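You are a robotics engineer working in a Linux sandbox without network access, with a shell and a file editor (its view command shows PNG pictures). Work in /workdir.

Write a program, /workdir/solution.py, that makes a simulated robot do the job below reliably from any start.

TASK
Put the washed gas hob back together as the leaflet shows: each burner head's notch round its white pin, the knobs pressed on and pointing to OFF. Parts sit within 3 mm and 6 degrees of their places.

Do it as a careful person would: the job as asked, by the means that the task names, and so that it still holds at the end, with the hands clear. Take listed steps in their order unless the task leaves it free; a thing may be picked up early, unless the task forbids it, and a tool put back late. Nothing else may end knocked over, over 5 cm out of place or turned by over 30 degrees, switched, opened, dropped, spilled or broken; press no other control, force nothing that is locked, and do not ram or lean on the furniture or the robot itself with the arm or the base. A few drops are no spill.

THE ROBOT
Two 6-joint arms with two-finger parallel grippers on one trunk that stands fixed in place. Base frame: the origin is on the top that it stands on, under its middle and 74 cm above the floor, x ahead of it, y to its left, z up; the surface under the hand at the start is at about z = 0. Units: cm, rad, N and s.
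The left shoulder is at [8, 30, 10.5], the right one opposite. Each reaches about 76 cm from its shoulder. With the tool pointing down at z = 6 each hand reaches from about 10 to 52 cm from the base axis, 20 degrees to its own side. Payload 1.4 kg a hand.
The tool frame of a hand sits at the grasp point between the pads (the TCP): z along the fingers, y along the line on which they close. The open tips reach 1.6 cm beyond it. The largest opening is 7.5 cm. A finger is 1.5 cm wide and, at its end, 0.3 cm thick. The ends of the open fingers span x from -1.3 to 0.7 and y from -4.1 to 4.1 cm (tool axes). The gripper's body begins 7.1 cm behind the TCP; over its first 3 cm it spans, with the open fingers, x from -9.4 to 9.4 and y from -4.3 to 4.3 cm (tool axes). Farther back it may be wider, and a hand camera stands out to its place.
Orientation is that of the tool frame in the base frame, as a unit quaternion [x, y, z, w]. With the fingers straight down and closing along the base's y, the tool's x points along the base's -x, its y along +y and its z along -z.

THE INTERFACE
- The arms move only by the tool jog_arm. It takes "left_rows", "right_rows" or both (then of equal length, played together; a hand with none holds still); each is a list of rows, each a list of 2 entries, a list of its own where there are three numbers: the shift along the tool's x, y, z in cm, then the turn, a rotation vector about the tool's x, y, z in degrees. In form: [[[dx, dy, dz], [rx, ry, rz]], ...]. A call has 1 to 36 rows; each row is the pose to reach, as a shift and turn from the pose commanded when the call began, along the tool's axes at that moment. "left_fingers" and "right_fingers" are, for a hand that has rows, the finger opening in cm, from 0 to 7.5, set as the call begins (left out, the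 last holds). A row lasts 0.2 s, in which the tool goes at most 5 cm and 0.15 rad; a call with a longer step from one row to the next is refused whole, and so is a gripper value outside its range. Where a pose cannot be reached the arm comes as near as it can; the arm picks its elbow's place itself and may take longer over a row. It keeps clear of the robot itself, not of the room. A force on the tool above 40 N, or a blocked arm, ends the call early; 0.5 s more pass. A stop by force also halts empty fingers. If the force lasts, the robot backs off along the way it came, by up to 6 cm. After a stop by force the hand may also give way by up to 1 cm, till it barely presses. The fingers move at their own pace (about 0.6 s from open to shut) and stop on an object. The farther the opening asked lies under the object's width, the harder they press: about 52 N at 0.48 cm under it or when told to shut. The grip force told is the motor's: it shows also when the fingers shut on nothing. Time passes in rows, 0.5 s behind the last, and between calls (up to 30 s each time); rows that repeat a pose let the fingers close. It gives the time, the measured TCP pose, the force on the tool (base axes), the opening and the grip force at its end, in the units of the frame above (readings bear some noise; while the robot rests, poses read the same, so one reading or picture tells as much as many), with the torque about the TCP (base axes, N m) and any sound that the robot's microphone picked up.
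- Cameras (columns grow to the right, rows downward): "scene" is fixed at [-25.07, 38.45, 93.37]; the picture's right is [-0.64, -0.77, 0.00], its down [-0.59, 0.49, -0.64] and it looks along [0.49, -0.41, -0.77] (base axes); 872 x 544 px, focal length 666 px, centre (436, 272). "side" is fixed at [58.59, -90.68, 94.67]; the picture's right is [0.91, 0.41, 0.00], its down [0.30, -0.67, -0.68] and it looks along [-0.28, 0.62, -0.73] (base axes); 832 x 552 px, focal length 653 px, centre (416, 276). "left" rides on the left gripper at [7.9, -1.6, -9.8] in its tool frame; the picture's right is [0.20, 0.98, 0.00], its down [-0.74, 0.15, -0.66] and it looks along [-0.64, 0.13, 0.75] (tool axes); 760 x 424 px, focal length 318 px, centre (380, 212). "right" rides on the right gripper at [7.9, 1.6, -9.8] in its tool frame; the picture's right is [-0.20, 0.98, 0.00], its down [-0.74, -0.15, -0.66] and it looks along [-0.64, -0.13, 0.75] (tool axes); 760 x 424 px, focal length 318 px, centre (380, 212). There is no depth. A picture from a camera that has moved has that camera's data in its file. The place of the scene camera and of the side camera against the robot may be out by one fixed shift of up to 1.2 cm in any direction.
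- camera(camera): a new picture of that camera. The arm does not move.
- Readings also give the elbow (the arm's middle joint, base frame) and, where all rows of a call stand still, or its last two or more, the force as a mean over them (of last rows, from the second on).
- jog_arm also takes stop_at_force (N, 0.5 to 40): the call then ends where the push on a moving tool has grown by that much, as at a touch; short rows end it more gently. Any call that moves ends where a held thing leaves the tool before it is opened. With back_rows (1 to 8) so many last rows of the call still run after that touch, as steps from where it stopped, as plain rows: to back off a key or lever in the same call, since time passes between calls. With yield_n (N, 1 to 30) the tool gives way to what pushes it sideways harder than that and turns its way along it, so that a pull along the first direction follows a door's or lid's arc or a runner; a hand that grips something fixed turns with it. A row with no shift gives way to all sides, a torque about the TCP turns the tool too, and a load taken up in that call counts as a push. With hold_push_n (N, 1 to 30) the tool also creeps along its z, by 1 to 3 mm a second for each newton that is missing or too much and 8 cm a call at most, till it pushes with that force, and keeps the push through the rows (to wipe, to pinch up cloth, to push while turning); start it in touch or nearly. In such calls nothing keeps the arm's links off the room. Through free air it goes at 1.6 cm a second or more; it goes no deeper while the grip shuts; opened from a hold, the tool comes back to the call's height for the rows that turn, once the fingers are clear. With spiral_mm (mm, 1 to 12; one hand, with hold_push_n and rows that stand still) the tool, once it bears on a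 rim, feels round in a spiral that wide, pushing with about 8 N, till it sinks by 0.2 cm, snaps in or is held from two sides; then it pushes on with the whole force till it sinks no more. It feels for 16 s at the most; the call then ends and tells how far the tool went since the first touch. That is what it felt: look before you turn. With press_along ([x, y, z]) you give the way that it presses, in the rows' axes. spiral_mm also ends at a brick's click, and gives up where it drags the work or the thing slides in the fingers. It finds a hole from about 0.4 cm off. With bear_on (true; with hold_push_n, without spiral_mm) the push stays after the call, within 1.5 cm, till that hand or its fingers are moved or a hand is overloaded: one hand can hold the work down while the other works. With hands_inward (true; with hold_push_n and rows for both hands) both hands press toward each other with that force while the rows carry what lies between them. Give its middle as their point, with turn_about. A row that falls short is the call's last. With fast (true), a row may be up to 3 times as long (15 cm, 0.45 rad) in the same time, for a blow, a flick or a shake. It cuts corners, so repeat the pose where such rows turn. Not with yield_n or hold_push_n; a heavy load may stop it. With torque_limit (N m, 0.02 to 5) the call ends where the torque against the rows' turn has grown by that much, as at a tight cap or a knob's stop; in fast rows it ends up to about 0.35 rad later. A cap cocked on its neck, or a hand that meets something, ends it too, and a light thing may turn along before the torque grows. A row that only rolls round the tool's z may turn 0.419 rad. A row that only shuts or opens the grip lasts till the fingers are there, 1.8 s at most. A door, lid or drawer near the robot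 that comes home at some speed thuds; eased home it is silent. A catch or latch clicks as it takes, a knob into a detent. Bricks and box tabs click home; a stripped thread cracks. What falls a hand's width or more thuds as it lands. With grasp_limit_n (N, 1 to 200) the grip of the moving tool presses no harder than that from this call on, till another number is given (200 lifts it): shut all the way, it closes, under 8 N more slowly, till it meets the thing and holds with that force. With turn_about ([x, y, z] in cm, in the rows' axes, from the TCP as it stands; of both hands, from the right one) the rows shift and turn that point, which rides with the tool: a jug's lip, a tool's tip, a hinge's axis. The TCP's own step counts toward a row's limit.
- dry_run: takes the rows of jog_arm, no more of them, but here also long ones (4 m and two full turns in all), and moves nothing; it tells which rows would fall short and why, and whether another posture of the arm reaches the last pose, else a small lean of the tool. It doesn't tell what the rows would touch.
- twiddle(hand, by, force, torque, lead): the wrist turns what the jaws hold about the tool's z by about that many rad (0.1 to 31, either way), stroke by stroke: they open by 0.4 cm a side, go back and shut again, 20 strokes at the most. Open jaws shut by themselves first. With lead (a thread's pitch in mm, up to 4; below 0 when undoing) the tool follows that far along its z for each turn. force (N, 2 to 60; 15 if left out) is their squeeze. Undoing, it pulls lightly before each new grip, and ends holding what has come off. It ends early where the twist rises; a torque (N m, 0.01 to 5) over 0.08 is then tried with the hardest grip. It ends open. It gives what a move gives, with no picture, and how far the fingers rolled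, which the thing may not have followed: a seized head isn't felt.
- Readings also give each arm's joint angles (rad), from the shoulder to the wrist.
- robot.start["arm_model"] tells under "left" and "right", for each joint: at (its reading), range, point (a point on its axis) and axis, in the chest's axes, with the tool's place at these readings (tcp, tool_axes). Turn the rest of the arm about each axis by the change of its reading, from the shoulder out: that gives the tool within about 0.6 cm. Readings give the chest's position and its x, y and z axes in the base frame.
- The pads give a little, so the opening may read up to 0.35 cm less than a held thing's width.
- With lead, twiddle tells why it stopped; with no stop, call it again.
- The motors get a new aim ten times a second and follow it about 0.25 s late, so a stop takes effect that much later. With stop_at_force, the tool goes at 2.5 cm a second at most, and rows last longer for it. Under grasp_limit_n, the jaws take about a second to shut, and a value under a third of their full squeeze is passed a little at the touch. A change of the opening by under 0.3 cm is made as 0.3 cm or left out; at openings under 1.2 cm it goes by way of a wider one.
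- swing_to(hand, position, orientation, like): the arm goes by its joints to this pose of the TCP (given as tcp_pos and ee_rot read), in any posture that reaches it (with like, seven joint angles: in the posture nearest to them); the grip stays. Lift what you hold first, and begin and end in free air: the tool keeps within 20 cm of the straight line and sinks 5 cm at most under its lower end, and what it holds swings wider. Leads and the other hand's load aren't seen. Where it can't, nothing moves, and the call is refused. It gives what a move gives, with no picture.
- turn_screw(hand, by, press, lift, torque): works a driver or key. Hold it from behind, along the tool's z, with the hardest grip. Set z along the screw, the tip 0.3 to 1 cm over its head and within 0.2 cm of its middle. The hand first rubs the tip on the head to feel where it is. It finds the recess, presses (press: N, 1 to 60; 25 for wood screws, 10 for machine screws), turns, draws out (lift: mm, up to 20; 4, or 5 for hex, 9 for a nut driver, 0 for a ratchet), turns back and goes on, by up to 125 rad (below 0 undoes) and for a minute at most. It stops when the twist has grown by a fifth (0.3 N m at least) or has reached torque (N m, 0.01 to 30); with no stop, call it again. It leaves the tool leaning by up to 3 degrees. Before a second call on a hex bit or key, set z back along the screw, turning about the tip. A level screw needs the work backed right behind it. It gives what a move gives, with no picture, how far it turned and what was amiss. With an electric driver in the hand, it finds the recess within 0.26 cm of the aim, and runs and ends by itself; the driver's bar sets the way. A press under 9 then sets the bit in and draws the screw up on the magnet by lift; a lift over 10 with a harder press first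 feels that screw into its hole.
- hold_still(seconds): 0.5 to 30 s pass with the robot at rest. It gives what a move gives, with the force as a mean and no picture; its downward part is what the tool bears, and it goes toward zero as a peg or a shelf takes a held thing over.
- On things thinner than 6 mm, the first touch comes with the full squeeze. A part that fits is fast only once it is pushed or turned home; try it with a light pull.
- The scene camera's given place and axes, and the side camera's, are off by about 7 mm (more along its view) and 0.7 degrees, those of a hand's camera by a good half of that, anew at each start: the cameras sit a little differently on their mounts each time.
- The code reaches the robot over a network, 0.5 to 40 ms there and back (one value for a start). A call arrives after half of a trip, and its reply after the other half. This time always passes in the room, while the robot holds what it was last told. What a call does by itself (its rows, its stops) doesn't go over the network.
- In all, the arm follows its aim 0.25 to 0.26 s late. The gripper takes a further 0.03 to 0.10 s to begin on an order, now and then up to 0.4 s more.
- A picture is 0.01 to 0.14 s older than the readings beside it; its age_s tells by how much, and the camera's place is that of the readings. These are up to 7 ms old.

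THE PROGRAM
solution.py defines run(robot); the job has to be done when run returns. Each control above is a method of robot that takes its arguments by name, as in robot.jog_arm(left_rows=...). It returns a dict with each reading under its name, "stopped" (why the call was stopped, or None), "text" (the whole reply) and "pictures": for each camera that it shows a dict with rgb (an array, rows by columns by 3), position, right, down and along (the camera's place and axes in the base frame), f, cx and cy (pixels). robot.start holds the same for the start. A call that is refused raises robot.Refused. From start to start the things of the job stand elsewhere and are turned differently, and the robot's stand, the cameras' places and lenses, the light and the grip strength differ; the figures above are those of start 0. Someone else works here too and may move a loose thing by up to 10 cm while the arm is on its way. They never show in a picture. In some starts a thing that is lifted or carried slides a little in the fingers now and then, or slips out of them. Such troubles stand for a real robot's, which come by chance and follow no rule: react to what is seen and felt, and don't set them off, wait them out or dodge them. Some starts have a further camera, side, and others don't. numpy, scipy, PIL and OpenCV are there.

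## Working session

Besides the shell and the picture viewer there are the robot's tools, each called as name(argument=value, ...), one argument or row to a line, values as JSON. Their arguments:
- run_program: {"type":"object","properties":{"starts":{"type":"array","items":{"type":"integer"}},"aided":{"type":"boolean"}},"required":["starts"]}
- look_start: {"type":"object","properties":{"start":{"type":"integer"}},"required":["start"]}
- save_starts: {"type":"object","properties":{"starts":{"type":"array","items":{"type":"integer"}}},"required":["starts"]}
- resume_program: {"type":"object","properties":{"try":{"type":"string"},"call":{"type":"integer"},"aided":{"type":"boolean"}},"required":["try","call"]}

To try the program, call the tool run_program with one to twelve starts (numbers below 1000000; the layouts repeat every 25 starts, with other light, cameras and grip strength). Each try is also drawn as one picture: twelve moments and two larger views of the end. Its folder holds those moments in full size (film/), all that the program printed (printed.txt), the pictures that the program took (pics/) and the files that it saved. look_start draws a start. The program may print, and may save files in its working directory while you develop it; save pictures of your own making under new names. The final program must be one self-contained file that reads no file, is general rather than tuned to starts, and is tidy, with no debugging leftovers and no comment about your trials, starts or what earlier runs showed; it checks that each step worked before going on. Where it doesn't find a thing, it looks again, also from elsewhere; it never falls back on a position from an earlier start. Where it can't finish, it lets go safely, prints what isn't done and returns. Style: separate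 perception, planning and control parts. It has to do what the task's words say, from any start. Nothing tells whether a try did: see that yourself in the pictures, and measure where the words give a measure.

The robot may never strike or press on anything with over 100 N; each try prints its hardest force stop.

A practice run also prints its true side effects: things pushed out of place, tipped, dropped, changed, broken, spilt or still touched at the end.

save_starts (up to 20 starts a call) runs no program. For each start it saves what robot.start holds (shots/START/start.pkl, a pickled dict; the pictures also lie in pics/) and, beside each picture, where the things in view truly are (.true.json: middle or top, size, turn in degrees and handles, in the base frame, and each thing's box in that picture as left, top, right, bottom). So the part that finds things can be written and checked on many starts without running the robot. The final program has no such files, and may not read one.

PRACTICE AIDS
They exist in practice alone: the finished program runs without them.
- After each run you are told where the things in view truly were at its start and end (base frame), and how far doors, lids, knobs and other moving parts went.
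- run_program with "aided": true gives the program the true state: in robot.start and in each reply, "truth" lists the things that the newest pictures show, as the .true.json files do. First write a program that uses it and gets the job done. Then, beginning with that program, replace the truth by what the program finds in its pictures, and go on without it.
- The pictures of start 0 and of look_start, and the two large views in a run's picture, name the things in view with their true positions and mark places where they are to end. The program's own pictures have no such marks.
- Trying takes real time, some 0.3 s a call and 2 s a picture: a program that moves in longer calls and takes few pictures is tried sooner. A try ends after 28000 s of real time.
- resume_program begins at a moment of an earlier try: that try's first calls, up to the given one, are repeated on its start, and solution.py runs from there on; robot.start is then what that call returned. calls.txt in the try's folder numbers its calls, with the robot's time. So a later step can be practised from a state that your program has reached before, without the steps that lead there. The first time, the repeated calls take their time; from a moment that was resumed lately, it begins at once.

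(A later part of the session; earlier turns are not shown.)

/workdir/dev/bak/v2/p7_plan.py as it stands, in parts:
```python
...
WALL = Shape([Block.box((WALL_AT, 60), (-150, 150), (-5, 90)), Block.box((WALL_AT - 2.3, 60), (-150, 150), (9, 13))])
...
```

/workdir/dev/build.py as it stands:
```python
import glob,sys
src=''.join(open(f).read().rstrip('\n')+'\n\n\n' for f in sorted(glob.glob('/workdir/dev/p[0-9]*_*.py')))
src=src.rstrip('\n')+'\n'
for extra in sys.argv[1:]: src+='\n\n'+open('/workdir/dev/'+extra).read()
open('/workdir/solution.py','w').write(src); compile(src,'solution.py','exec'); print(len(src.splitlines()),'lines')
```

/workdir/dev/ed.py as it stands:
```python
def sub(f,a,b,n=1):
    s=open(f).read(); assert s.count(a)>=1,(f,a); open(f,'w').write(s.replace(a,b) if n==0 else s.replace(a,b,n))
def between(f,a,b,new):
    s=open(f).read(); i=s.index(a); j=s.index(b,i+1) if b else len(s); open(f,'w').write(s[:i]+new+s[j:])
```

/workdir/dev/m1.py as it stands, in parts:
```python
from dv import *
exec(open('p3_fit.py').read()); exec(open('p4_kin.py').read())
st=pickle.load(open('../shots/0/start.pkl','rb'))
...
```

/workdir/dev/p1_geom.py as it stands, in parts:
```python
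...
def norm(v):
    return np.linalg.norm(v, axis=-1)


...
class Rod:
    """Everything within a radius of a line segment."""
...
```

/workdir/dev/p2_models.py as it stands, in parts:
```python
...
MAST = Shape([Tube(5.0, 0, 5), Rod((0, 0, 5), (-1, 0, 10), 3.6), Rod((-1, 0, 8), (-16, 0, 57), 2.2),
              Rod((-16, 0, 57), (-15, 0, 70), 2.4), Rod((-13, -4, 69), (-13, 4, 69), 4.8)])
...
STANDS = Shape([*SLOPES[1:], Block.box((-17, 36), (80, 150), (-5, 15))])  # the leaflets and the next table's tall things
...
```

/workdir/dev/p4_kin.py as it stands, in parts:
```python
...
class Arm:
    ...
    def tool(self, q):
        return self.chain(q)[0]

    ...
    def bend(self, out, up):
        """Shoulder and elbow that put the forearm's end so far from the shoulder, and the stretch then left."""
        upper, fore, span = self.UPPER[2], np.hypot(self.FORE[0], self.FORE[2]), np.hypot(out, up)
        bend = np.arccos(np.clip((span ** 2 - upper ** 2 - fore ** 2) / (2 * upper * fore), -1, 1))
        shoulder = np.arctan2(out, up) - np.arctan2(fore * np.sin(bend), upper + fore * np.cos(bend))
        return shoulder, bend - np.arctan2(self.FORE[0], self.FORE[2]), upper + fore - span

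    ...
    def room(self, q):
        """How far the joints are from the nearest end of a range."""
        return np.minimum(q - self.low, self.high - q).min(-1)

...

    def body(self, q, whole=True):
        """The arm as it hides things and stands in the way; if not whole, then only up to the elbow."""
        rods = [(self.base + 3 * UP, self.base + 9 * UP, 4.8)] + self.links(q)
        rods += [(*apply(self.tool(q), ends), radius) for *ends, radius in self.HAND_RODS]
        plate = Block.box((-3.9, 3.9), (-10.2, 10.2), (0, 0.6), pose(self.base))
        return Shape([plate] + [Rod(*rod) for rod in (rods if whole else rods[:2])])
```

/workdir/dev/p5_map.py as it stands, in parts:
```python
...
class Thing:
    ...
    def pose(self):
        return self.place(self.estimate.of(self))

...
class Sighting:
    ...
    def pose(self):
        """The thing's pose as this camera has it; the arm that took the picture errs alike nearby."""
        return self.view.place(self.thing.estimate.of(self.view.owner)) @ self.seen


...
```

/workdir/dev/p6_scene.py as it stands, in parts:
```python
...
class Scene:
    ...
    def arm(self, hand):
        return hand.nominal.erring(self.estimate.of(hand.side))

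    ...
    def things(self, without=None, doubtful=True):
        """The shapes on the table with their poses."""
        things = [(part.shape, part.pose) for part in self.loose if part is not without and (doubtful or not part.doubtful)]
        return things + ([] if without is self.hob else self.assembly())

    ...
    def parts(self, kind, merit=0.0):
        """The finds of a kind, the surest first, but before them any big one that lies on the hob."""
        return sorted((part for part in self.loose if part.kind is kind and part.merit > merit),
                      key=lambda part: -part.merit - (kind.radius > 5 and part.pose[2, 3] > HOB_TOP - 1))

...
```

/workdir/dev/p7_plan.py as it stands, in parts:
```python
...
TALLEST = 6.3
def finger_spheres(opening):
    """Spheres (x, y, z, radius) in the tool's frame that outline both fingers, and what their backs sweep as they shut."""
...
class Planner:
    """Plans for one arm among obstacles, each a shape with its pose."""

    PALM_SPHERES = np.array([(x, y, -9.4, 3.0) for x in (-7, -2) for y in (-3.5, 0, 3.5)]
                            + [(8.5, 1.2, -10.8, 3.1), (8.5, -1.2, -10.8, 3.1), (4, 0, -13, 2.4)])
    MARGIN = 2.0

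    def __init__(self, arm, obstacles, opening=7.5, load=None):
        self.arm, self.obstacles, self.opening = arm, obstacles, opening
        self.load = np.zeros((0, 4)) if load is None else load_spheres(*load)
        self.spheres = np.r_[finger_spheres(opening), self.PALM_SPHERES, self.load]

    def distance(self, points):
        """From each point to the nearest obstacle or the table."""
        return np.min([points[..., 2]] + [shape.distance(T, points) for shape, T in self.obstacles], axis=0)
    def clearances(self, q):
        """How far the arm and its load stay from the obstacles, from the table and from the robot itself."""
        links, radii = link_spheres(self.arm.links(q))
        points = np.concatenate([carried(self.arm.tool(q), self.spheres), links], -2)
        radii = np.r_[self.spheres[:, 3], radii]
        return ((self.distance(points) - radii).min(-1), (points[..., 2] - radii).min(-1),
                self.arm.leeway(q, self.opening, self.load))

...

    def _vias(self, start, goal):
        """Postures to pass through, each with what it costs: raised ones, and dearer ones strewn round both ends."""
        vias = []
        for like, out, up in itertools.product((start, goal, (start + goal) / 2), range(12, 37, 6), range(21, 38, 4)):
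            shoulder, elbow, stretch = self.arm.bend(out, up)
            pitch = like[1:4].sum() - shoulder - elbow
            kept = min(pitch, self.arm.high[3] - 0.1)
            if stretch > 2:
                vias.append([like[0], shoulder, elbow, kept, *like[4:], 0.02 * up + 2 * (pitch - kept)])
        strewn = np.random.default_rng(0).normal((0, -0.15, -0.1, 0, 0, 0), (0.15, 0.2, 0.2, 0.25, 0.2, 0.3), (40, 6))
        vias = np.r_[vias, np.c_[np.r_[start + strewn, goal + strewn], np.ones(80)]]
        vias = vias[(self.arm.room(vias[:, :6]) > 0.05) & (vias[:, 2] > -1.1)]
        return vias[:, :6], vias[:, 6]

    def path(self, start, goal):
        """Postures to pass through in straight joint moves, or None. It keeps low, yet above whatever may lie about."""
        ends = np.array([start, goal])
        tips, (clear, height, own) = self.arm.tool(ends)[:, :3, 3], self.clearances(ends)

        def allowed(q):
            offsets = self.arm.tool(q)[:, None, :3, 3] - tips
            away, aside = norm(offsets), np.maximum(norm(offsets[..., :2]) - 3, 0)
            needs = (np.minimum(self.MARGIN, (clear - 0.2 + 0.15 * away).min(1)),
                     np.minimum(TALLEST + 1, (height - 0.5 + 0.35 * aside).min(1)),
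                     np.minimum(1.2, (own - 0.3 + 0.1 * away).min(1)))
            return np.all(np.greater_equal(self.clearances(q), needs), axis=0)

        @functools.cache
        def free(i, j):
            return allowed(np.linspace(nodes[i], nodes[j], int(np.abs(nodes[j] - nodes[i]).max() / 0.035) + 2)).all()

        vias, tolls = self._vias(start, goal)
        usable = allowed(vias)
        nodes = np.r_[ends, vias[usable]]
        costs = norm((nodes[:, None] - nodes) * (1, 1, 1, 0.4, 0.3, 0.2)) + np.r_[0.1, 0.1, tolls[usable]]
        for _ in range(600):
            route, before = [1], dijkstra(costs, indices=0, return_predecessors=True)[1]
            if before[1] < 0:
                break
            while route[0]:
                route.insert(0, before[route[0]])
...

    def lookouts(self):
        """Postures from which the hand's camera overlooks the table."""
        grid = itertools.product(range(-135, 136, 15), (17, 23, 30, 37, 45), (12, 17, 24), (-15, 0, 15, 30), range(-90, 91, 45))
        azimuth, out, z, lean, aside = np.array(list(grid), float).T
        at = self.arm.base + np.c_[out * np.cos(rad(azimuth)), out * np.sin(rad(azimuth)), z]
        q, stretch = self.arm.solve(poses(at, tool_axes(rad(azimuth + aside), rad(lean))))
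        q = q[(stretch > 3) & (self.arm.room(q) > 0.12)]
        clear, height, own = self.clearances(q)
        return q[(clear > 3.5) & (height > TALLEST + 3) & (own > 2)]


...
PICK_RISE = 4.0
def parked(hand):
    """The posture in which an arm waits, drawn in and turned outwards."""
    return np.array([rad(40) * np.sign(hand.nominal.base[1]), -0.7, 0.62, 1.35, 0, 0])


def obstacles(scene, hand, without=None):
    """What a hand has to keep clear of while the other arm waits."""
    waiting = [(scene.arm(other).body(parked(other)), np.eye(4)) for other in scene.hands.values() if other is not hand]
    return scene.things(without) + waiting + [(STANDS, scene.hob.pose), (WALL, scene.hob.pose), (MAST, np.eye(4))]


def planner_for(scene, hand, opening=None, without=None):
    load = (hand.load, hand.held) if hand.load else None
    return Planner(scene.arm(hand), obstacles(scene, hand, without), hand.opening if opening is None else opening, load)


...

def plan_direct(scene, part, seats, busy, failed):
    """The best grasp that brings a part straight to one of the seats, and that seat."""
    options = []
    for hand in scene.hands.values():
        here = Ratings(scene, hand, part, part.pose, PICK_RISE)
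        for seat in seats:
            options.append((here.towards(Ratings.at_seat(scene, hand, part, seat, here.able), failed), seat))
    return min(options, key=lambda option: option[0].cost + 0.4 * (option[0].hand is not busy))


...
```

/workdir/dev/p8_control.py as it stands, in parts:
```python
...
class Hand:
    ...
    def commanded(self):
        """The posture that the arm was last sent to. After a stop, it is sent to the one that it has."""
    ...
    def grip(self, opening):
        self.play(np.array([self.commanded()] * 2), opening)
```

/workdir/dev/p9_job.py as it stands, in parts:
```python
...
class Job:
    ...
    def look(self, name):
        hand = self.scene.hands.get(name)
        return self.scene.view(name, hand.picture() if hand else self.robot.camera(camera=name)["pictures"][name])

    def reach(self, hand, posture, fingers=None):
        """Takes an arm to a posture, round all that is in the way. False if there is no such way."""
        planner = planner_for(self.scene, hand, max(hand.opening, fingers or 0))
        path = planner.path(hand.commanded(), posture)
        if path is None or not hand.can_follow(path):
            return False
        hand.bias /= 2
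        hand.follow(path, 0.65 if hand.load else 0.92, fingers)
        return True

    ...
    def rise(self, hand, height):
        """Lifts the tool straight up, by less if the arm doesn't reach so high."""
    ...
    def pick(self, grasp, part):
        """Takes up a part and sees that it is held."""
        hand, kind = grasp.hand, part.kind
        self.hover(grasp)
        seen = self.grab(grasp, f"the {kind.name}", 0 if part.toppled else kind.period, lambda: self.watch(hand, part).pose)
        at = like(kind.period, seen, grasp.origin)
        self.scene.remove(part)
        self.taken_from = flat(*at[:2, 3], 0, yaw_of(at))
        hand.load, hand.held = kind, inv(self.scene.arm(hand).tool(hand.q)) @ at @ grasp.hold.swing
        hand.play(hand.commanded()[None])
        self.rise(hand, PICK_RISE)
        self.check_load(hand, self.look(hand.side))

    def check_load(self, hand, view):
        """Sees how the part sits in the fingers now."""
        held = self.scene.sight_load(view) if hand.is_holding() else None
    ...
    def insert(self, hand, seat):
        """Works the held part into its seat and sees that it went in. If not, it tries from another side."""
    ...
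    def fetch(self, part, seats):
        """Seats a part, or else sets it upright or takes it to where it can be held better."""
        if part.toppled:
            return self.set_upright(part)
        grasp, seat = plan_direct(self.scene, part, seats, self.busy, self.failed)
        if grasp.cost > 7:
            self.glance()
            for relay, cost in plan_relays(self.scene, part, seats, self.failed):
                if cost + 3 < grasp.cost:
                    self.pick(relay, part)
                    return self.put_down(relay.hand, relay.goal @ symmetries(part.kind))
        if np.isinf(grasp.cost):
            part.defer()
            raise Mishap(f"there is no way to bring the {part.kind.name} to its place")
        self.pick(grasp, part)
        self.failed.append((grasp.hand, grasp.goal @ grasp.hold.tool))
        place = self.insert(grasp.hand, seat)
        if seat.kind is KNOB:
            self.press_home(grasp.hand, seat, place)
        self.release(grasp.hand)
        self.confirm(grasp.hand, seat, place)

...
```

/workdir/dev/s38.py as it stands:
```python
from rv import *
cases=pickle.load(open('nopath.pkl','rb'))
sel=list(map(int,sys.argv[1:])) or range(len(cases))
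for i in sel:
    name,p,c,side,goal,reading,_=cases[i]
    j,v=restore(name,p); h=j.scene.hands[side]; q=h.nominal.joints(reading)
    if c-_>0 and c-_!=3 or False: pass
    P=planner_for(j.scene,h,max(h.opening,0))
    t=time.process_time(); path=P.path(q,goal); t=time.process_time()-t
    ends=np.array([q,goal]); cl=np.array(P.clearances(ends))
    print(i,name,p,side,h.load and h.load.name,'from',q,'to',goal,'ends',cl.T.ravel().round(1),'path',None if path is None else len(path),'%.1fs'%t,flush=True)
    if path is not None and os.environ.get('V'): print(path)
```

```bash
cd /workdir/dev; cp p7_plan.py bak/p7_before_detour.py; ./py - <<'E'
from ed import *
between('p7_plan.py','    def _vias(self, start, goal):','    def lookouts(self):','''    def _vias(self, start, goal):
        """Raised postures to pass through, each with what it costs."""
        vias = []
        for like, out, up in itertools.product((start, goal, (start + goal) / 2), range(12, 37, 6), range(21, 38, 4)):
            shoulder, elbow, stretch = self.arm.bend(out, up)
            pitch = like[1:4].sum() - shoulder - elbow
            kept = min(pitch, self.arm.high[3] - 0.1)
            if stretch > 2:
                vias.append([like[0], shoulder, elbow, kept, *like[4:], 0.02 * up + 2 * (pitch - kept)])
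        vias = np.array(vias)
        vias = vias[(self.arm.room(vias[:, :6]) > 0.05) & (vias[:, 2] > -1.1)]
        return vias[:, :6], vias[:, 6]

    def path(self, start, goal):
        """Postures to pass through in straight joint moves, or None. It keeps low, yet above whatever may lie about."""
        ends = np.array([start, goal])
        tips, (clear, height, own) = self.arm.tool(ends)[:, :3, 3], self.clearances(ends)

        def lack(q):
            offsets = self.arm.tool(q)[..., None, :3, 3] - tips
            away, aside = norm(offsets), np.maximum(norm(offsets[..., :2]) - 3, 0)
            needs = (np.minimum(self.MARGIN, (clear - 0.2 + 0.15 * away).min(-1)),
                     np.minimum(TALLEST + 1, (height - 0.5 + 0.35 * aside).min(-1)),
                     np.minimum(1.2, (own - 0.3 + 0.1 * away).min(-1)))
            return np.subtract(needs, self.clearances(q)).max(0)

        def free(a, b):
            return lack(np.linspace(a, b, int(np.abs(b - a).max() / 0.035) + 2)).max() <= 0

        return self._route(start, goal, lack, free) or self._detour(start, goal, lack, free)

    def _route(self, start, goal, lack, free):
        """The shortest free way that is straight or leads through raised postures."""
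        vias, tolls = self._vias(start, goal)
        usable = lack(vias) <= 0
        nodes = np.r_[[start, goal], vias[usable]]
        costs = norm((nodes[:, None] - nodes) * self.WEIGHTS) + np.r_[0.1, 0.1, tolls[usable]]
        is_free = functools.cache(lambda i, j: free(nodes[i], nodes[j]))
        for _ in range(200):
            route, before = [1], dijkstra(costs, indices=0, return_predecessors=True)[1]
            if before[1] < 0:
                break
            while route[0]:
                route.insert(0, before[route[0]])
            blocked = [leg for leg in zip(route, route[1:]) if not is_free(*leg)]
            if not blocked:
                return list(nodes[route[1:]])
            costs[tuple(zip(*blocked))] = np.inf
        return None

    def _detour(self, start, goal, lack, free):
        """Bends the straight way at four points, by trial and error, till it is free."""
        draws, best = np.random.default_rng(0), np.linspace(start, goal, 6)[None]
        spread = np.outer((0, 1, 1, 1, 1, 0), (0.1, 0.25, 0.25, 0.25, 0.2, 0.3))
        for _ in range(30):
            ways = draws.normal(best.mean(0), spread, (40, 6, 6))
            ways[:, 1:-1] = np.clip(ways[:, 1:-1], np.maximum(self.arm.low, (-9, -9, -1.15, -9, -9, -9)) + 0.05, self.arm.high - 0.05)
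            ways = np.r_[best[:2], ways]
            lengths = norm(np.diff(ways, axis=1) * self.WEIGHTS)
            lacks = np.maximum(lack(np.linspace(ways[:, :-1], ways[:, 1:], 7)[1:]) + 0.15, 0)
            best = ways[np.argsort((lacks.mean(0) + lacks.max(0) + 0.3 * np.square(lengths)).sum(1))[:7]]
            if all(free(*leg) for leg in zip(best[0], best[0, 1:])):
                return list(best[0, 1:])
            spread = 0.6 * spread + 0.4 * best.std(0)
        return None

''')
sub('p7_plan.py','''    MARGIN = 2.0
''','''    MARGIN, WEIGHTS = 2.0, (1, 1, 1, 0.4, 0.3, 0.2)
''')
E
./py s38.py
```

```text
0 024_start27 143 right None from [-0.08 -0.58  0.78  1.25 -0.04  0.32] to [ 0.32 -0.49  0.85  1.3  -0.07 -0.97] ends [ 5.   7.8  2.4  3.1  5.9 -0.9] path 2 0.1s
1 024_start27 145 right None from [-0.08 -0.58  0.78  1.25 -0.04  0.32] to [-0.81 -0.39  0.89  1.32  0.28  1.  ] ends [ 4.9  7.8  2.4  3.1  5.7 -0.6] path 2 0.0s
2 024_start34 83 left pan support from [-2.5  -0.48  0.69  0.97  0.12 -0.38] to [-0.71  0.22 -0.2   1.28 -0.38  0.81] ends [ 3.4  3.4  5.1  1.9 11.3 18.4] path 5 5.5s
3 024_start34 83 left pan support from [-2.5  -0.48  0.69  0.97  0.12 -0.38] to [-0.97  0.26 -0.26  1.35  0.31 -0.92] ends [ 3.4  3.4  5.1  1.9 11.2 16.3] path 5 5.1s
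4 024_start34 85 left pan support from [-2.5  -0.48  0.69  0.97  0.12 -0.38] to [ 0.26 -0.57  0.74  1.13  0.28 -0.73] ends [3.5 3.5 5.1 3.4 4.  6.4] path 5 8.6s
5 024_start34 93 right None from [-0.71 -0.69  0.62  1.35 -0.   -0.01] to [ 2.32  0.48 -0.15  1.07 -0.38 -1.86] ends [ 7.4 12.4  1.9  3.   9.1  4.5] path None 11.4s
6 024_start41 127 left pan support from [-2.69 -0.24  0.51  1.04 -0.02  0.24] to [ 0.62 -0.49  0.68  1.27  0.11 -0.94] ends [3.7 3.7 5.8 2.3 3.8 1.7] path 5 3.8s
7 024_start41 127 left pan support from [-2.69 -0.24  0.51  1.04 -0.02  0.24] to [-0.22 -0.59  0.72  1.36 -0.11  1.36] ends [3.7 3.7 5.8 3.  3.9 2.2] path 5 4.2s
8 024_start41 136 left pan support from [-2.42 -0.29  0.55  1.14  0.16 -1.03] to [ 0.56 -0.53  0.69  1.26  0.16 -0.99] ends [3.7 3.7 7.6 2.8 4.1 1.9] path 5 4.3s
9 024_start41 136 left pan support from [-2.42 -0.29  0.55  1.14  0.16 -1.03] to [-0.13 -0.6   0.72  1.36 -0.16  1.45] ends [3.7 3.7 7.6 3.4 4.  2.3] path 5 3.5s
10 024_start41 146 left pan support from [-2.59 -0.3   0.57  1.22  0.01 -1.19] to [ 0.33 -0.56  0.73  1.35  0.01 -1.23] ends [3.8 3.8 8.6 3.9 3.9 1.8] path 5 7.0s
11 024_start41 146 left pan support from [-2.59 -0.3   0.57  1.22  0.01 -1.19] to [ 0.15 -0.59  0.74  1.36  0.    1.73] ends [3.8 3.8 8.6 2.  4.  2. ] path 5 3.8s
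12 024_start41 156 left pan support from [-2.77  0.13  0.22  1.31  0.05  0.21] to [-0.55 -0.48  0.73  1.35  0.15  1.03] ends [3.7 3.7 8.5 3.5 4.  2.5] path 5 4.0s
13 024_start41 173 right pan support from [ 1.26  0.72 -0.33  0.3   0.27 -0.24] to [-0.59 -0.3   0.87  0.09  0.09 -0.13] ends [ 0.7  2.5  3.6  3.9  3.9 11.5] path None 13.2s
14 024_start41 175 right pan support from [ 1.26  0.72 -0.54  0.52  0.27 -0.24] to [-0.44  0.08  0.53  0.06 -0.18  0.06] ends [ 0.3  7.2  3.4  3.5  4.1 21.4] path None 13.5s
15 024_start41 175 right pan support from [ 1.26  0.72 -0.54  0.52  0.27 -0.24] to [-0.6   0.08  0.53  0.06  0.23 -0.23] ends [ 0.3  7.2  3.4  4.1  4.1 20.8] path None 13.0s
16 024_start41 177 right pan support from [ 1.26  0.82 -0.86  0.84  0.27 -0.24] to [-0.44  0.08  0.53  0.06 -0.18  0.06] ends [-0.5  8.7  2.9  3.5  4.1 21.4] path None 14.5s
17 024_start41 177 right pan support from [ 1.26  0.82 -0.86  0.84  0.27 -0.24] to [-0.6   0.08  0.53  0.06  0.23 -0.23] ends [-0.5  8.7  2.9  4.1  4.1 20.8] path None 15.2s
18 024_start41 184 right pan support from [ 1.3   0.7  -0.53  0.87  0.13 -0.2 ] to [ 0.53  0.07  0.05  0.97 -0.26  0.38] ends [-0.5  3.5  2.2  2.  11.2 18.5] path 5 2.9s
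19 024_start41 186 right pan support from [ 1.29  0.78 -0.91  1.18  0.13 -0.2 ] to [-0.51 -0.13  0.54  0.61 -0.08  0.07] ends [-1.3  9.3  2.4  4.   4.  11.6] path 3 0.8s
20 024_start41 186 right pan support from [ 1.29  0.78 -0.91  1.18  0.13 -0.2 ] to [-0.38 -0.03  0.45  0.59  0.05 -0.1 ] ends [-1.3  9.3  2.4  4.1  4.1 13.5] path 2 0.5s
21 024_start41 188 right pan support from [ 1.29  0.78 -0.91  1.18  0.13 -0.2 ] to [-0.51 -0.13  0.54  0.61 -0.08  0.07] ends [-1.3  9.3  2.4  4.   4.  11.6] path 3 0.8s
22 024_start41 188 right pan support from [ 1.29  0.78 -0.91  1.18  0.13 -0.2 ] to [-0.38 -0.03  0.45  0.59  0.05 -0.1 ] ends [-1.3  9.3  2.4  4.1  4.1 13.5] path 2 0.5s
```

```bash
cd /workdir/dev; ./py - <<'E'
from ed import *
sub('p7_plan.py','''            ways[:, 1:-1] = np.clip(ways[:, 1:-1], np.maximum(self.arm.low, (-9, -9, -1.15, -9, -9, -9)) + 0.05, self.arm.high - 0.05)
''','''            ways[:, 1:-1] = np.clip(ways[:, 1:-1], *self.bounds)
''')
sub('p7_plan.py','''        vias = vias[(self.arm.room(vias[:, :6]) > 0.05) & (vias[:, 2] > -1.1)]
''','''        vias = vias[(vias[:, :6] == np.clip(vias[:, :6], *self.bounds)).all(1)]
''')
sub('p7_plan.py','''        self.spheres = np.r_[finger_spheres(opening), self.PALM_SPHERES, self.load]
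''','''        self.spheres = np.r_[finger_spheres(opening), self.PALM_SPHERES, self.load]
        self.bounds = arm.low + (0.05, 0.05, 0.44, 0.05, 0.05, 0.05), arm.high - 0.05  # the elbow stays bent on the way
''')
sub('p4_kin.py','def body(self, q, whole=True):','def body(self, q, whole=True, pad=0.0):')
sub('p4_kin.py','[Rod(*rod) for rod in (rods if whole else rods[:2])]','[Rod(a, b, radius + pad) for a, b, radius in (rods if whole else rods[:2])]')
sub('p7_plan.py','''    waiting = [(scene.arm(other).body(parked(other)), np.eye(4)) for other in scene.hands.values() if other is not hand]
    return scene.things(without) + waiting + [(STANDS, scene.hob.pose), (WALL, scene.hob.pose), (MAST, np.eye(4))]''','''    waiting = next(scene.arm(other).body(parked(other), pad=1.5) for other in scene.hands.values() if other is not hand)
    return scene.things(without) + [(STANDS, scene.hob.pose), (WALL, scene.hob.pose), (waiting, np.eye(4)), (MAST, np.eye(4))]''')
sub('p7_plan.py','''def plan_direct(scene, part, seats, busy, failed):
    """The best grasp that brings a part straight to one of the seats, and that seat."""
''','''def remoteness(scene, parts, seats):
    """A cost for how far the hand that is nearest to one of these parts has to reach to one of these seats."""
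    bases = [min((hand.nominal.base for hand in scene.hands.values()), key=lambda base: norm(base - part.pose[:3, 3]))
             for part in parts]
    return min((max(0, norm((scene.hob.pose @ seat.pose)[:3, 3] - base) - 42) / 5 for base in bases for seat in seats), default=0)


def plan_direct(scene, part, seats, busy, failed):
    """The best grasp that brings a part straight to one of the seats, and that seat. It thinks of the part's twin, too."""
    twins = [other for other in scene.parts(part.kind) if other is not part][:1]
    left_over = {seat: remoteness(scene, twins, [other for other in seats if other is not seat]) for seat in seats}
''')
sub('p7_plan.py','''key=lambda option: option[0].cost + 0.4 * (option[0].hand is not busy))''','''key=lambda option: option[0].cost + 0.4 * (option[0].hand is not busy) + left_over[option[1]])''')
sub('p9_job.py','''        self.rise(hand, PICK_RISE)
        self.check_load(hand, self.look(hand.side))

    def check_load''','''        self.rise(hand, PICK_RISE)
        self.check_load(hand, self.look(hand.side))
        self.failed.append((hand, grasp.goal @ grasp.hold.tool))

    def check_load''')
sub('p9_job.py','''        self.failed.append((grasp.hand, grasp.goal @ grasp.hold.tool))
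        place = self.insert''','''        place = self.insert''')
sub('p9_job.py','''        planner = planner_for(self.scene, hand, max(hand.opening, fingers or 0))
        path = planner.path(hand.commanded(), posture)
''','''        if fingers and fingers < hand.opening - 1:
            hand.grip(fingers)
        path = planner_for(self.scene, hand, max(hand.opening, fingers or 0)).path(hand.commanded(), posture)
''')
E
./py s38.py 2 6 10 18; grep -n "obstacles(" p*_*.py | head -20
```

```text
2 024_start34 83 left pan support from [-2.5  -0.48  0.69  0.97  0.12 -0.38] to [-0.71  0.22 -0.2   1.28 -0.38  0.81] ends [ 3.4  3.4  5.1  1.9 11.3 18.4] path 5 4.7s
6 024_start41 127 left pan support from [-2.69 -0.24  0.51  1.04 -0.02  0.24] to [ 0.62 -0.49  0.68  1.27  0.11 -0.94] ends [3.7 3.7 5.8 2.3 3.8 1.7] path 5 3.6s
10 024_start41 146 left pan support from [-2.59 -0.3   0.57  1.22  0.01 -1.19] to [ 0.33 -0.56  0.73  1.35  0.01 -1.23] ends [3.8 3.8 8.6 3.9 3.9 1.8] path 5 6.4s
18 024_start41 184 right pan support from [ 1.3   0.7  -0.53  0.87  0.13 -0.2 ] to [ 0.53  0.07  0.05  0.97 -0.26  0.38] ends [-2.   3.5  2.2  2.  11.2 18.5] path 2 0.4s
p7_plan.py:264:def obstacles(scene, hand, without=None):
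p7_plan.py:272:    return Planner(scene.arm(hand), obstacles(scene, hand, without), hand.opening if opening is None else opening, load)
p7_plan.py:278:    postures = Planner(arm, obstacles(scene, hand) + [(BACKDROP, scene.hob.pose)]).lookouts()
p7_plan.py:324:        self.costs, self.frames = rate_holds(scene.arm(hand), obstacles(scene, hand, part), part.kind, T, rise, chosen)
p7_plan.py:380:    room = np.min([shape.distance(T, spots) for shape, T in obstacles(scene, hands[0], without)], axis=0) - kind.radius
p7_plan.py:437:    planner = Planner(scene.arm(hand), obstacles(scene, hand, part), options[0].opening)
p9_job.py:263:        planner = Planner(self.scene.arm(hand), obstacles(self.scene, hand), hand.opening + 1)
p9_job.py:287:            costs = Planner(scene.arm(hand), obstacles(scene, hand), hand.opening).rate(ways[:, 1], -0.5) + tried
```

```bash
cd /workdir/dev; python3 build.py dbg.py; mkdir -p bak/v7; cp p*_*.py bak/v7/
```

```text
2660 lines
```

run_program(
  starts=[59,66,50,32,33,35,36,37],
  aided=true,
)

```text
start 59: the program ran to its end; ended at 665 s after 356 calls; force stops 0; side effects: none; picture: runs/025_start59/film.png
truly, at the start (base frame, cm): spill ring middle [16.6, 9.8, 0.9], turned 163.0 degrees; large burner head middle [6.5, -14.7, 1.3], turned -36.0 degrees; large burner cap middle [24.1, -30.4, 0.8], turned -48.0 degrees; pan support middle [-13.1, 13.6, 3.1], turned -164.0 degrees; spill ring middle [53.4, -27.3, 0.9], turned 60.0 degrees; small burner head middle [54.2, -53.6, 1.3], turned -34.0 degrees; small burner cap middle [22.8, 26.7, 0.8], turned 121.0 degrees; pan support middle [69.7, -35.6, 3.1], turned 42.0 degrees; hob knob middle [10.8, -7.6, 1.5], turned -44.0 degrees; hob knob middle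 [33.2, -31.7, 1.5], turned 138.0 degrees; hob leaflet middle [54.1, 5.0, 13.3], turned -47.0 degrees; bearing ring middle [70.4, -58.3, 0.5], turned -45.0 degrees
truly, at the end (base frame, cm): spill ring middle [30.7, 0.4, 5.9], turned 139.0 degrees; large burner head middle [30.7, 0.3, 7.5], turned -46.0 degrees; large burner cap middle [30.7, 0.3, 8.9], turned 35.0 degrees; pan support middle [30.8, 0.2, 8.1], turned -135.0 degrees; spill ring middle [44.1, -13.0, 5.9], turned 76.0 degrees; small burner head middle [44.2, -13.0, 7.5], turned -45.0 degrees; small burner cap middle [44.2, -12.9, 8.9], turned 136.0 degrees; pan support middle [44.2, -13.0, 8.1], turned 46.0 degrees; hob knob middle [24.5, -10.8, 6.7], turned -45.0 degrees; hob knob middle [33.0, -19.3, 6.7], turned -45.0 degrees; new spray plate middle [-14.8, 42.4, 0.8], turned -45.0 degrees; spray head leaflet middle [-13.5, 65.0, 13.3], turned -45.0 degrees; limescaled spray plate middle [-22.6, 34.6, 0.8], turned -45.0 degrees

start 66: the program ran to its end; ended at 1167 s after 622 calls; force stops 0; side effects: none; picture: runs/025_start66/film.png
truly, at the start (base frame, cm): spill ring middle [17.3, 9.5, 0.9], turned -90.0 degrees; large burner head middle [17.6, 37.9, 1.3], turned 168.0 degrees; large burner cap middle [27.7, -28.4, 0.8], turned -38.0 degrees; pan support middle [-8.5, 21.0, 3.1], turned 148.0 degrees; spill ring middle [51.4, -28.9, 0.9], turned 28.0 degrees; small burner head middle [61.5, -47.0, 1.3], turned 101.0 degrees; small burner cap middle [2.1, -9.6, 0.8], turned 115.0 degrees; pan support middle [78.3, -30.7, 3.1], turned -15.0 degrees; hob knob middle [14.2, -15.5, 1.5], turned -95.0 degrees; hob knob middle [35.0, -35.3, 1.5], turned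 -122.0 degrees; hob leaflet middle [54.1, 8.4, 13.3], turned -47.0 degrees; bearing ring middle [70.4, -58.3, 0.5], turned -45.0 degrees
truly, at the end (base frame, cm): spill ring middle [30.7, 0.3, 5.9], turned -154.0 degrees; large burner head middle [30.7, 0.3, 7.5], turned -45.0 degrees; large burner cap middle [30.6, 0.3, 8.9], turned -24.0 degrees; pan support middle [30.6, 0.3, 8.1], turned 135.0 degrees; spill ring middle [44.1, -13.1, 5.9], turned 6.0 degrees; small burner head middle [44.2, -13.1, 7.5], turned -45.0 degrees; small burner cap middle [44.2, -13.1, 8.9], turned 29.0 degrees; pan support middle [44.2, -13.1, 8.1], turned -45.0 degrees; hob knob middle [24.5, -10.8, 6.7], turned -45.0 degrees; hob knob middle [33.0, -19.3, 6.7], turned -45.0 degrees; new spray plate middle [-14.8, 42.4, 0.8], turned -45.0 degrees; spray head leaflet middle [-13.5, 65.0, 13.3], turned -45.0 degrees

start 50: the program ran to its end; ended at 768 s after 392 calls; force stops 0; side effects: none; picture: runs/025_start50/film.png
truly, at the start (base frame, cm): spill ring middle [34.0, 8.6, 0.9], turned -135.0 degrees; large burner head middle [21.4, -14.4, 1.3], turned 97.0 degrees; large burner cap middle [20.4, -22.9, 0.8], turned 177.0 degrees; pan support middle [56.7, 24.8, 3.1], turned 157.0 degrees; spill ring middle [37.2, -48.7, 0.9], turned -81.0 degrees; small burner head middle [18.8, -31.1, 1.3], turned -55.0 degrees; small burner cap middle [19.1, 19.8, 0.8], turned -8.0 degrees; pan support middle [15.1, -63.2, 3.1], turned 94.0 degrees; hob knob middle [48.7, 4.4, 1.5], turned 179.0 degrees; hob knob middle [14.9, -38.9, 1.5], turned 134.0 degrees; new spray plate middle [39.5, 50.5, 0.8], turned -90.0 degrees; hob leaflet middle [63.8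, -23.9, 13.3], turned -92.0 degrees; limescaled spray plate middle [28.5, 50.5, 0.8], turned -90.0 degrees; clamping knob middle [18.5, 51.5, 0.9], turned -90.0 degrees; spray head leaflet middle [56.4, 65.5, 13.3], turned -90.0 degrees
truly, at the end (base frame, cm): spill ring middle [41.9, -30.4, 5.9], turned 161.0 degrees; large burner head middle [41.9, -11.5, 7.5], turned -90.0 degrees; large burner cap middle [41.9, -11.5, 8.9], turned -144.0 degrees; pan support middle [42.0, -11.7, 8.1], turned 90.0 degrees; spill ring middle [42.0, -11.5, 5.9], turned -45.0 degrees; small burner head middle [42.0, -30.5, 7.5], turned -90.0 degrees; small burner cap middle [42.0, -30.5, 8.9], turned -87.0 degrees; pan support middle [42.0, -30.5, 8.1], turned 91.0 degrees; hob knob middle [29.7, -15.0, 6.7], turned -91.0 degrees; hob knob middle [29.7, -27.0, 6.7], turned -89.0 degrees; clamping knob middle [18.5, 51.5, 0.9], turned -90.0 degrees; limescaled spray plate middle [28.5, 50.5, 0.8], turned -90.0 degrees; new spray plate middle [39.5, 50.5, 0.8], turned -90.0 degrees

start 32: the program ran to its end; ended at 865 s after 452 calls; force stops 0; side effects: none; picture: runs/025_start32/film.png
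truly, at the start (base frame, cm): spill ring middle [36.7, 2.9, 0.9], turned 83.0 degrees; large burner head middle [22.7, -16.3, 1.3], turned -167.0 degrees; large burner cap middle [24.3, -51.8, 0.8], turned 157.0 degrees; pan support middle [32.6, 21.5, 3.1], turned -3.0 degrees; spill ring middle [40.8, -52.9, 0.9], turned -92.0 degrees; small burner head middle [1.6, -51.4, 1.3], turned 61.0 degrees; small burner cap middle [22.7, -4.7, 0.8], turned -75.0 degrees; pan support middle [30.5, -72.2, 3.1], turned 6.0 degrees; hob knob middle [6.5, 14.4, 1.5], turned 32.0 degrees; hob knob middle [24.2, -33.6, 1.5], turned -15.0 degrees; new spray plate middle [39.5, 45.5, 0.8], turned -90.0 degrees; limescaled spray plate middle [28.5, 45.5, 0.8], turned -90.0 degrees; hob leaflet middle [63.4, -28.3, 13.3], turned -86.0 degrees; clamping knob middle [18.5, 46.5, 0.9], turned -90.0 degrees; spray head leaflet middle [56.4, 60.5, 13.3], turned -90.0 degrees
truly, at the end (base frame, cm): spill ring middle [41.9, -16.6, 5.9], turned 42.0 degrees; large burner head middle [41.9, -16.5, 7.5], turned -89.0 degrees; large burner cap middle [41.8, -16.6, 8.9], turned -134.0 degrees; pan support middle [41.8, -16.7, 8.1], turned -1.0 degrees; spill ring middle [41.9, -35.5, 5.9], turned -64.0 degrees; small burner head middle [42.0, -35.5, 7.5], turned -90.0 degrees; small burner cap middle [42.0, -35.5, 8.9], turned 176.0 degrees; pan support middle [42.0, -35.5, 8.1], turned 0.0 degrees; hob knob middle [29.7, -20.0, 6.7], turned -90.0 degrees; hob knob middle [29.7, -32.0, 6.7], turned -90.0 degrees; clamping knob middle [18.5, 46.5, 0.9], turned -90.0 degrees; limescaled spray plate middle [28.5, 45.5, 0.8], turned -90.0 degrees; new spray plate middle [39.5, 45.5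, 0.8], turned -90.0 degrees; spray guard middle [18.5, 74.0, 1.3], turned -90.0 degrees; scrap tray middle [36.0, 74.0, 1.3], turned -90.0 degrees

start 33: the program ran to its end; ended at 757 s after 408 calls; force stops 0; side effects: none; picture: runs/025_start33/film.png
truly, at the start (base frame, cm): spill ring middle [34.9, 6.0, 0.9], turned 94.0 degrees; large burner head middle [22.1, -16.5, 1.3], turned 53.0 degrees; large burner cap middle [21.0, -47.0, 0.8], turned 1.0 degrees; pan support middle [54.4, 24.1, 3.1], turned 98.0 degrees; spill ring middle [36.1, -53.0, 0.9], turned -128.0 degrees; small burner head middle [19.8, -37.9, 1.3], turned -82.0 degrees; small burner cap middle [17.6, 16.1, 0.8], turned -66.0 degrees; pan support middle [56.5, -69.5, 3.1], turned -107.0 degrees; hob knob middle [21.9, -5.3, 1.5], turned 37.0 degrees; hob knob middle [22.9, -29.6, 1.5], turned -167.0 degrees; new spray plate middle [39.5, 50.5, 0.8], turned -90.0 degrees; limescaled spray plate middle [28.5, 50.5, 0.8], turned -90.0 degrees; bearing ring middle [28.5, -81.0, 0.5], turned -90.0 degrees; clamping knob middle [18.5, 51.5, 0.9], turned -90.0 degrees; thumb nut middle [36.5, -85.0, 0.9], turned -90.0 degrees; bearing ring middle [28.5, -88.5, 0.5], turned -90.0 degrees
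truly, at the end (base frame, cm): spill ring middle [41.9, -30.6, 5.9], turned 17.0 degrees; large burner head middle [41.9, -11.5, 7.5], turned -89.0 degrees; large burner cap middle [42.0, -11.5, 8.9], turned 91.0 degrees; pan support middle [42.0, -11.5, 8.1], turned 90.0 degrees; spill ring middle [41.9, -11.6, 5.9], turned -79.0 degrees; small burner head middle [42.1, -30.5, 7.5], turned -89.0 degrees; small burner cap middle [42.1, -30.6, 8.9], turned -168.0 degrees; pan support middle [41.9, -30.6, 8.1], turned 0.0 degrees; hob knob middle [29.7, -27.0, 6.7], turned -90.0 degrees; hob knob middle [29.7, -15.0, 6.7], turned -89.0 degrees; clamping knob middle [18.5, 51.5, 0.9], turned -90.0 degrees; limescaled spray plate middle [28.5, 50.5, 0.8], turned -90.0 degrees; new spray plate middle [39.5, 50.5, 0.8], turned -90.0 degrees

start 35: the program ran to its end; ended at 1503 s after 632 calls; force stops 0; side effects: none; picture: runs/025_start35/film.png
truly, at the start (base frame, cm): spill ring middle [39.5, 3.9, 0.9], turned -113.0 degrees; large burner head middle [15.8, -8.0, 1.3], turned -168.0 degrees; large burner cap middle [14.3, -20.3, 0.8], turned -13.0 degrees; pan support middle [22.0, 25.6, 3.1], turned 66.0 degrees; spill ring middle [40.3, -47.6, 0.9], turned -64.0 degrees; small burner head middle [22.6, -40.2, 1.3], turned 156.0 degrees; small burner cap middle [25.6, 1.3, 0.8], turned -125.0 degrees; pan support middle [40.4, -66.4, 3.1], turned 171.0 degrees; hob knob middle [21.9, -26.9, 1.5], turned -114.0 degrees; hob knob middle [14.4, -45.8, 1.5], turned 88.0 degrees; new spray plate middle [39.5, 50.5, 0.8], turned -90.0 degrees; limescaled spray plate middle [28.5, 50.5, 0.8], turned -90.0 degrees; bearing ring middle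 [28.5, -81.0, 0.5], turned -90.0 degrees; clamping knob middle [18.5, 51.5, 0.9], turned -90.0 degrees; bearing ring middle [28.5, -88.5, 0.5], turned -90.0 degrees; thumb nut middle [36.5, -85.0, 0.9], turned -90.0 degrees
truly, at the end (base frame, cm): spill ring middle [42.0, -30.4, 5.9], turned -171.0 degrees; large burner head middle [41.9, -11.6, 7.5], turned -91.0 degrees; large burner cap middle [41.9, -11.6, 8.9], turned -103.0 degrees; pan support middle [22.0, 25.6, 3.1], turned 66.0 degrees; spill ring middle [41.9, -11.5, 5.9], turned -26.0 degrees; small burner head middle [45.1, -27.8, 7.7], turned -27.0 degrees; small burner cap middle [25.6, 1.3, 0.8], turned -125.0 degrees; pan support middle [40.4, -66.4, 3.1], turned 171.0 degrees; hob knob middle [21.9, -26.9, 1.5], turned -114.0 degrees; hob knob middle [14.4, -45.8, 1.5], turned 88.0 degrees; clamping knob middle [18.5, 51.5, 0.9], turned -90.0 degrees; limescaled spray plate middle [28.5, 50.5, 0.8], turned -90.0 degrees; hob leaflet middle [63.1, -19.1, 13.3], turned -92.0 degrees; new spray plate middle [39.5, 50.5, 0.8], turned -90.0 degrees

start 36: the program ran to its end; ended at 1502 s after 668 calls; force stops 0; side effects: none; picture: runs/025_start36/film.png
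truly, at the start (base frame, cm): spill ring middle [42.8, 65.3, 0.9], turned 168.0 degrees; large burner head middle [27.7, 68.7, 1.3], turned -45.0 degrees; large burner cap middle [22.6, 35.5, 0.8], turned 119.0 degrees; pan support middle [38.2, 85.7, 3.1], turned -66.0 degrees; spill ring middle [36.9, 11.5, 0.9], turned -163.0 degrees; small burner head middle [16.6, 21.1, 1.3], turned 45.0 degrees; small burner cap middle [19.0, 69.0, 0.8], turned -98.0 degrees; pan support middle [37.5, -9.2, 3.1], turned -90.0 degrees; hob knob middle [18.9, 44.9, 1.5], turned -47.0 degrees; hob knob middle [16.6, 54.7, 1.5], turned -167.0 degrees; end plug middle [44.1, -27.8, 1.0], turned -115.0 degrees; thumb nut middle [36.5, -25.0, 0.9], turned -90.0 degrees; end plug middle [44.1, -20.7, 1.0], turned -65.0 degrees; bearing ring middle [28.5, -28.5, 0.5], turned -90.0 degrees; bearing ring middle [28.5, -21.0, 0.5], turned -90.0 degrees; hob leaflet middle [64.3, 37.5, 13.3], turned -89.0 degrees
truly, at the end (base frame, cm): spill ring middle [42.0, 29.5, 5.9], turned 99.0 degrees; large burner head middle [23.1, -7.4, 1.3], turned 144.0 degrees; large burner cap middle [23.0, -7.5, 2.7], turned -4.0 degrees; pan support middle [38.2, 85.7, 3.1], turned -66.0 degrees; spill ring middle [42.0, 48.6, 5.9], turned -130.0 degrees; small burner head middle [43.9, 27.3, 7.0], turned -113.0 degrees; small burner cap middle [19.0, 69.0, 0.8], turned -98.0 degrees; pan support middle [37.5, -9.2, 3.1], turned -90.0 degrees; hob knob middle [18.9, 44.9, 1.5], turned -47.0 degrees; hob knob middle [16.6, 54.7, 1.5], turned -167.0 degrees; bearing ring middle [28.5, -28.5, 0.5], turned -90.0 degrees; wash arm middle [27.0, -55.0, 1.2], turned -90.0 degrees; thumb nut middle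 [36.5, -25.0, 0.9], turned -90.0 degrees; hob leaflet middle [64.3, 37.5, 13.3], turned -89.0 degrees; end plug middle [44.1, -27.8, 1.0], turned -115.0 degrees; end plug middle [44.1, -20.7, 1.0], turned -65.0 degrees

start 37: the program ran to its end; ended at 912 s after 493 calls; force stops 0; side effects: none; picture: runs/025_start37/film.png
truly, at the start (base frame, cm): spill ring middle [34.5, 4.9, 0.9], turned -93.0 degrees; large burner head middle [20.1, 26.4, 1.3], turned -50.0 degrees; large burner cap middle [14.7, -8.6, 0.8], turned 89.0 degrees; pan support middle [37.8, 26.6, 3.1], turned -93.0 degrees; spill ring middle [54.6, -46.7, 0.9], turned 168.0 degrees; small burner head middle [25.4, -54.7, 1.3], turned 12.0 degrees; small burner cap middle [21.8, 3.4, 0.8], turned -32.0 degrees; pan support middle [44.4, -66.9, 3.1], turned -168.0 degrees; hob knob middle [22.5, -36.4, 1.5], turned -63.0 degrees; hob knob middle [40.4, -46.5, 1.5], turned 119.0 degrees; new spray plate middle [39.5, 50.5, 0.8], turned -90.0 degrees; limescaled spray plate middle [28.5, 50.5, 0.8], turned -90.0 degrees; clamping knob middle [18.5, 51.5, 0.9], turned -90.0 degrees; bearing ring middle [28.5, -81.0, 0.5], turned -90.0 degrees; bearing ring middle [28.5, -88.5, 0.5], turned -90.0 degrees; thumb nut middle [36.5, -85.0, 0.9], turned -90.0 degrees
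truly, at the end (base frame, cm): spill ring middle [41.9, -11.5, 5.9], turned -121.0 degrees; large burner head middle [41.9, -11.6, 7.5], turned -89.0 degrees; large burner cap middle [41.9, -11.6, 8.9], turned 79.0 degrees; pan support middle [42.0, -11.5, 8.1], turned -90.0 degrees; spill ring middle [42.0, -30.5, 5.9], turned -137.0 degrees; small burner head middle [42.0, -30.4, 7.5], turned -87.0 degrees; small burner cap middle [42.0, -30.4, 8.9], turned 22.0 degrees; pan support middle [42.0, -30.6, 8.1], turned -180.0 degrees; hob knob middle [29.7, -15.0, 6.7], turned -90.0 degrees; hob knob middle [29.7, -27.0, 6.7], turned -90.0 degrees; clamping knob middle [18.5, 51.5, 0.9], turned -90.0 degrees; limescaled spray plate middle [28.5, 50.5, 0.8], turned -90.0 degrees; new spray plate middle [39.5, 50.5, 0.8], turned -90.0 degrees
```

```bash
cd /workdir/dev; ./sm 025 | cut -c1-140 | head -90
```

```text
start32 t 865 ok 10  r15.+ r15.+ r30.+ r10.+ r15.+!! r15.+ r30..+ r25.+ r30.+ r25.!v. r0.+
      [c205 p62 t359] MISHAP in fetch there is no way to bring the small burner cap to its place
      [c213 p65 t368] MISHAP in watch the small burner cap isn't where it was
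      [c404 p122 t772] MISHAP in play the right arm falls short
start33 t 757 ok 10  r15.+ r15! r15.+ r10.+ r10.+ r20.+ r25.+ l30...+ r40.+ r5.+ r15.+
      [c91 p29 t124] MISHAP in watch the spill ring isn't where it was
start35 t 1503 ok 4  r20.+ r15.+ r10.+ r10.+ r10....!v!v!!!!!!!!!!!!! r20!!!!!!
      [c259 p77 t490] MISHAP in insert the large burner cap doesn't go in
      [c262 p79 t492] MISHAP in put_down the large burner cap can't be put there as it is held
      [c264 p81 t492] MISHAP in put_down the large burner cap can't be put there as it is held
      [c275 p83 t515] MISHAP in watch the large burner cap isn't where it was
      [c278 p84 t526] MISHAP in watch the large burner cap isn't where it was
      [c281 p85 t537] MISHAP in watch the large burner cap isn't where it was
      [c315 p97 t642] MISHAP in watch the large burner cap isn't where it was
      [c327 p101 t676] MISHAP in watch the large burner cap isn't where it was
      [c339 p105 t708] MISHAP in watch the large burner cap isn't where it was
      [c351 p109 t742] MISHAP in watch the large burner cap isn't where it was
      [c354 p110 t753] MISHAP in watch the large burner cap isn't where it was
      [c363 p113 t775] MISHAP in watch the large burner cap isn't where it was
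      [c381 p119 t822] MISHAP in watch the large burner cap isn't where it was
      [c433 p137 t966] MISHAP in watch the large burner cap isn't where it was
      [c485 p155 t1110] MISHAP in watch the large burner cap isn't where it was
      [c506 p161 t1145] MISHAP in play the right arm was stopped (stopped in row 4 (right hand): the held thing left the tool; the comma
      [c515 p164 t1162] MISHAP in watch the large burner cap isn't where it was
      [c518 p165 t1169] MISHAP in watch the large burner cap isn't where it was
      [c549 p176 t1262] MISHAP in watch the large burner cap isn't where it was
      [c580 p187 t1356] MISHAP in watch the large burner cap isn't where it was
      [c586 p189 t1373] MISHAP in watch the large burner cap isn't where it was
          if s.t>CAP: raise RuntimeError('cap')
      RuntimeError: cap
          if s.t>CAP: raise RuntimeError('cap')
      RuntimeError: cap
start36 t 1502 ok 4  l20.+ l15.+ l25.+ l15.+ l20! l15.!v!v!! l25!!!!!!! l37!!!!! l20!v!!! l25..!v.!!! l100!! l95! l97! l97
      [c187 p55 t326] MISHAP in pick the fingers don't get round the large burner cap
      [c224 p67 t388] MISHAP in insert the left arm can't reach there
      [c227 p69 t392] MISHAP in put_down the large burner cap can't be put there as it is held
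      [c229 p71 t392] MISHAP in put_down the large burner cap can't be put there as it is held
      [c240 p73 t415] MISHAP in watch the large burner cap isn't where it was
      [c258 p79 t470] MISHAP in watch the large burner cap isn't where it was
      [c267 p82 t499] MISHAP in watch the large burner cap isn't where it was
      [c270 p83 t507] MISHAP in watch the large burner cap isn't where it was
      [c273 p84 t518] MISHAP in watch the large burner cap isn't where it was
      [c313 p98 t649] MISHAP in watch the large burner cap isn't where it was
      [c338 p107 t723] MISHAP in watch the large burner cap isn't where it was
      [c341 p108 t734] MISHAP in watch the large burner cap isn't where it was
      [c349 p112 t750] MISHAP in watch the large burner cap isn't where it was
      [c358 p115 t776] MISHAP in watch the large burner cap isn't where it was
      [c373 p120 t819] MISHAP in watch the large burner cap isn't where it was
      [c385 p124 t852] MISHAP in watch the large burner cap isn't where it was
      [c428 p139 t984] MISHAP in watch the large burner cap isn't where it was
      [c440 p142 t1011] MISHAP in play the left arm was stopped (stopped in row 5 (left hand): the held thing left the tool; the command
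      [c446 p144 t1015] MISHAP in play the left arm was stopped (stopped in row 4 (left hand): the held thing left the tool; the command
      [c460 p150 t1045] MISHAP in fetch there is no way to set the large burner cap upright
      [c485 p159 t1118] MISHAP in watch the large burner cap isn't where it was
      [c526 p172 t1207] MISHAP in gauge the hob doesn't show well
      [c542 p176 t1235] MISHAP in watch the large burner cap isn't where it was
      [c557 p181 t1270] MISHAP in watch the large burner cap isn't where it was
      [c566 p184 t1294] MISHAP in watch the large burner cap isn't where it was
      [c592 p194 t1349] MISHAP in watch the large burner cap isn't where it was
      [c607 p199 t1389] MISHAP in watch the large burner cap isn't where it was
      [c643 p211 t1469] MISHAP in pick the fingers didn't shut on the large burner cap
      [c660 p217 t1492] MISHAP in pick the fingers didn't shut on the large burner cap
          if s.t>CAP: raise RuntimeError('cap')
      RuntimeError: cap
          if s.t>CAP: raise RuntimeError('cap')
      RuntimeError: cap
start37 t 912 ok 10  r20.+ r15.+ r40.+ r5.+ r15.+ r15!!!! l136 r0.+ r30..+ l30.+ r10.+ r20.+
      [c250 p74 t415] MISHAP in play the right arm was stopped (stopped in row 7 (right hand): the held thing left the tool; the command
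      [c256 p76 t423] MISHAP in watch the small burner cap isn't where it was
      [c265 p79 t445] MISHAP in watch the small burner cap isn't where it was
      [c268 p80 t453] MISHAP in watch the small burner cap isn't where it was
start50 t 768 ok 10  r20.+ r15.+ r10.+ r5.+ r20.+ r25.+ l35...+ r25.+ l30.+ r10.+
start59 t 665 ok 10  l15.+ r20.+ r10.+ r30.+ r15.+ l40.+ l25.+ r40.+ r15.+ r10.+
start66 t 1167 ok 10  r15! l15.+ r20! r25.+ l10.+ r40v. r20.+ r20.+ r15!v!v! r25.+ l15..+ r60! r60v. r25! r30.+ r10.+ r15.+
      [c38 p13 t48] MISHAP in pick the spill ring has moved
      [c93 p27 t141] MISHAP in play the right arm was stopped (stopped in row 5 (right hand): the held thing left the tool; the commande
      [c293 p84 t509] MISHAP in insert the right arm can't reach there
      [c296 p86 t515] MISHAP in put_down the small burner cap can't be put there as it is held
      [c298 p88 t515] MISHAP in put_down the small burner cap can't be put there as it is held
      [c457 p134 t871] MISHAP in play the right arm was stopped (stopped in row 5 (right hand): the held thing left the tool; the comman
      [c506 p147 t937] MISHAP in play the right arm was stopped (stopped in row 6 (right hand): the held thing left the tool; the comman
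```

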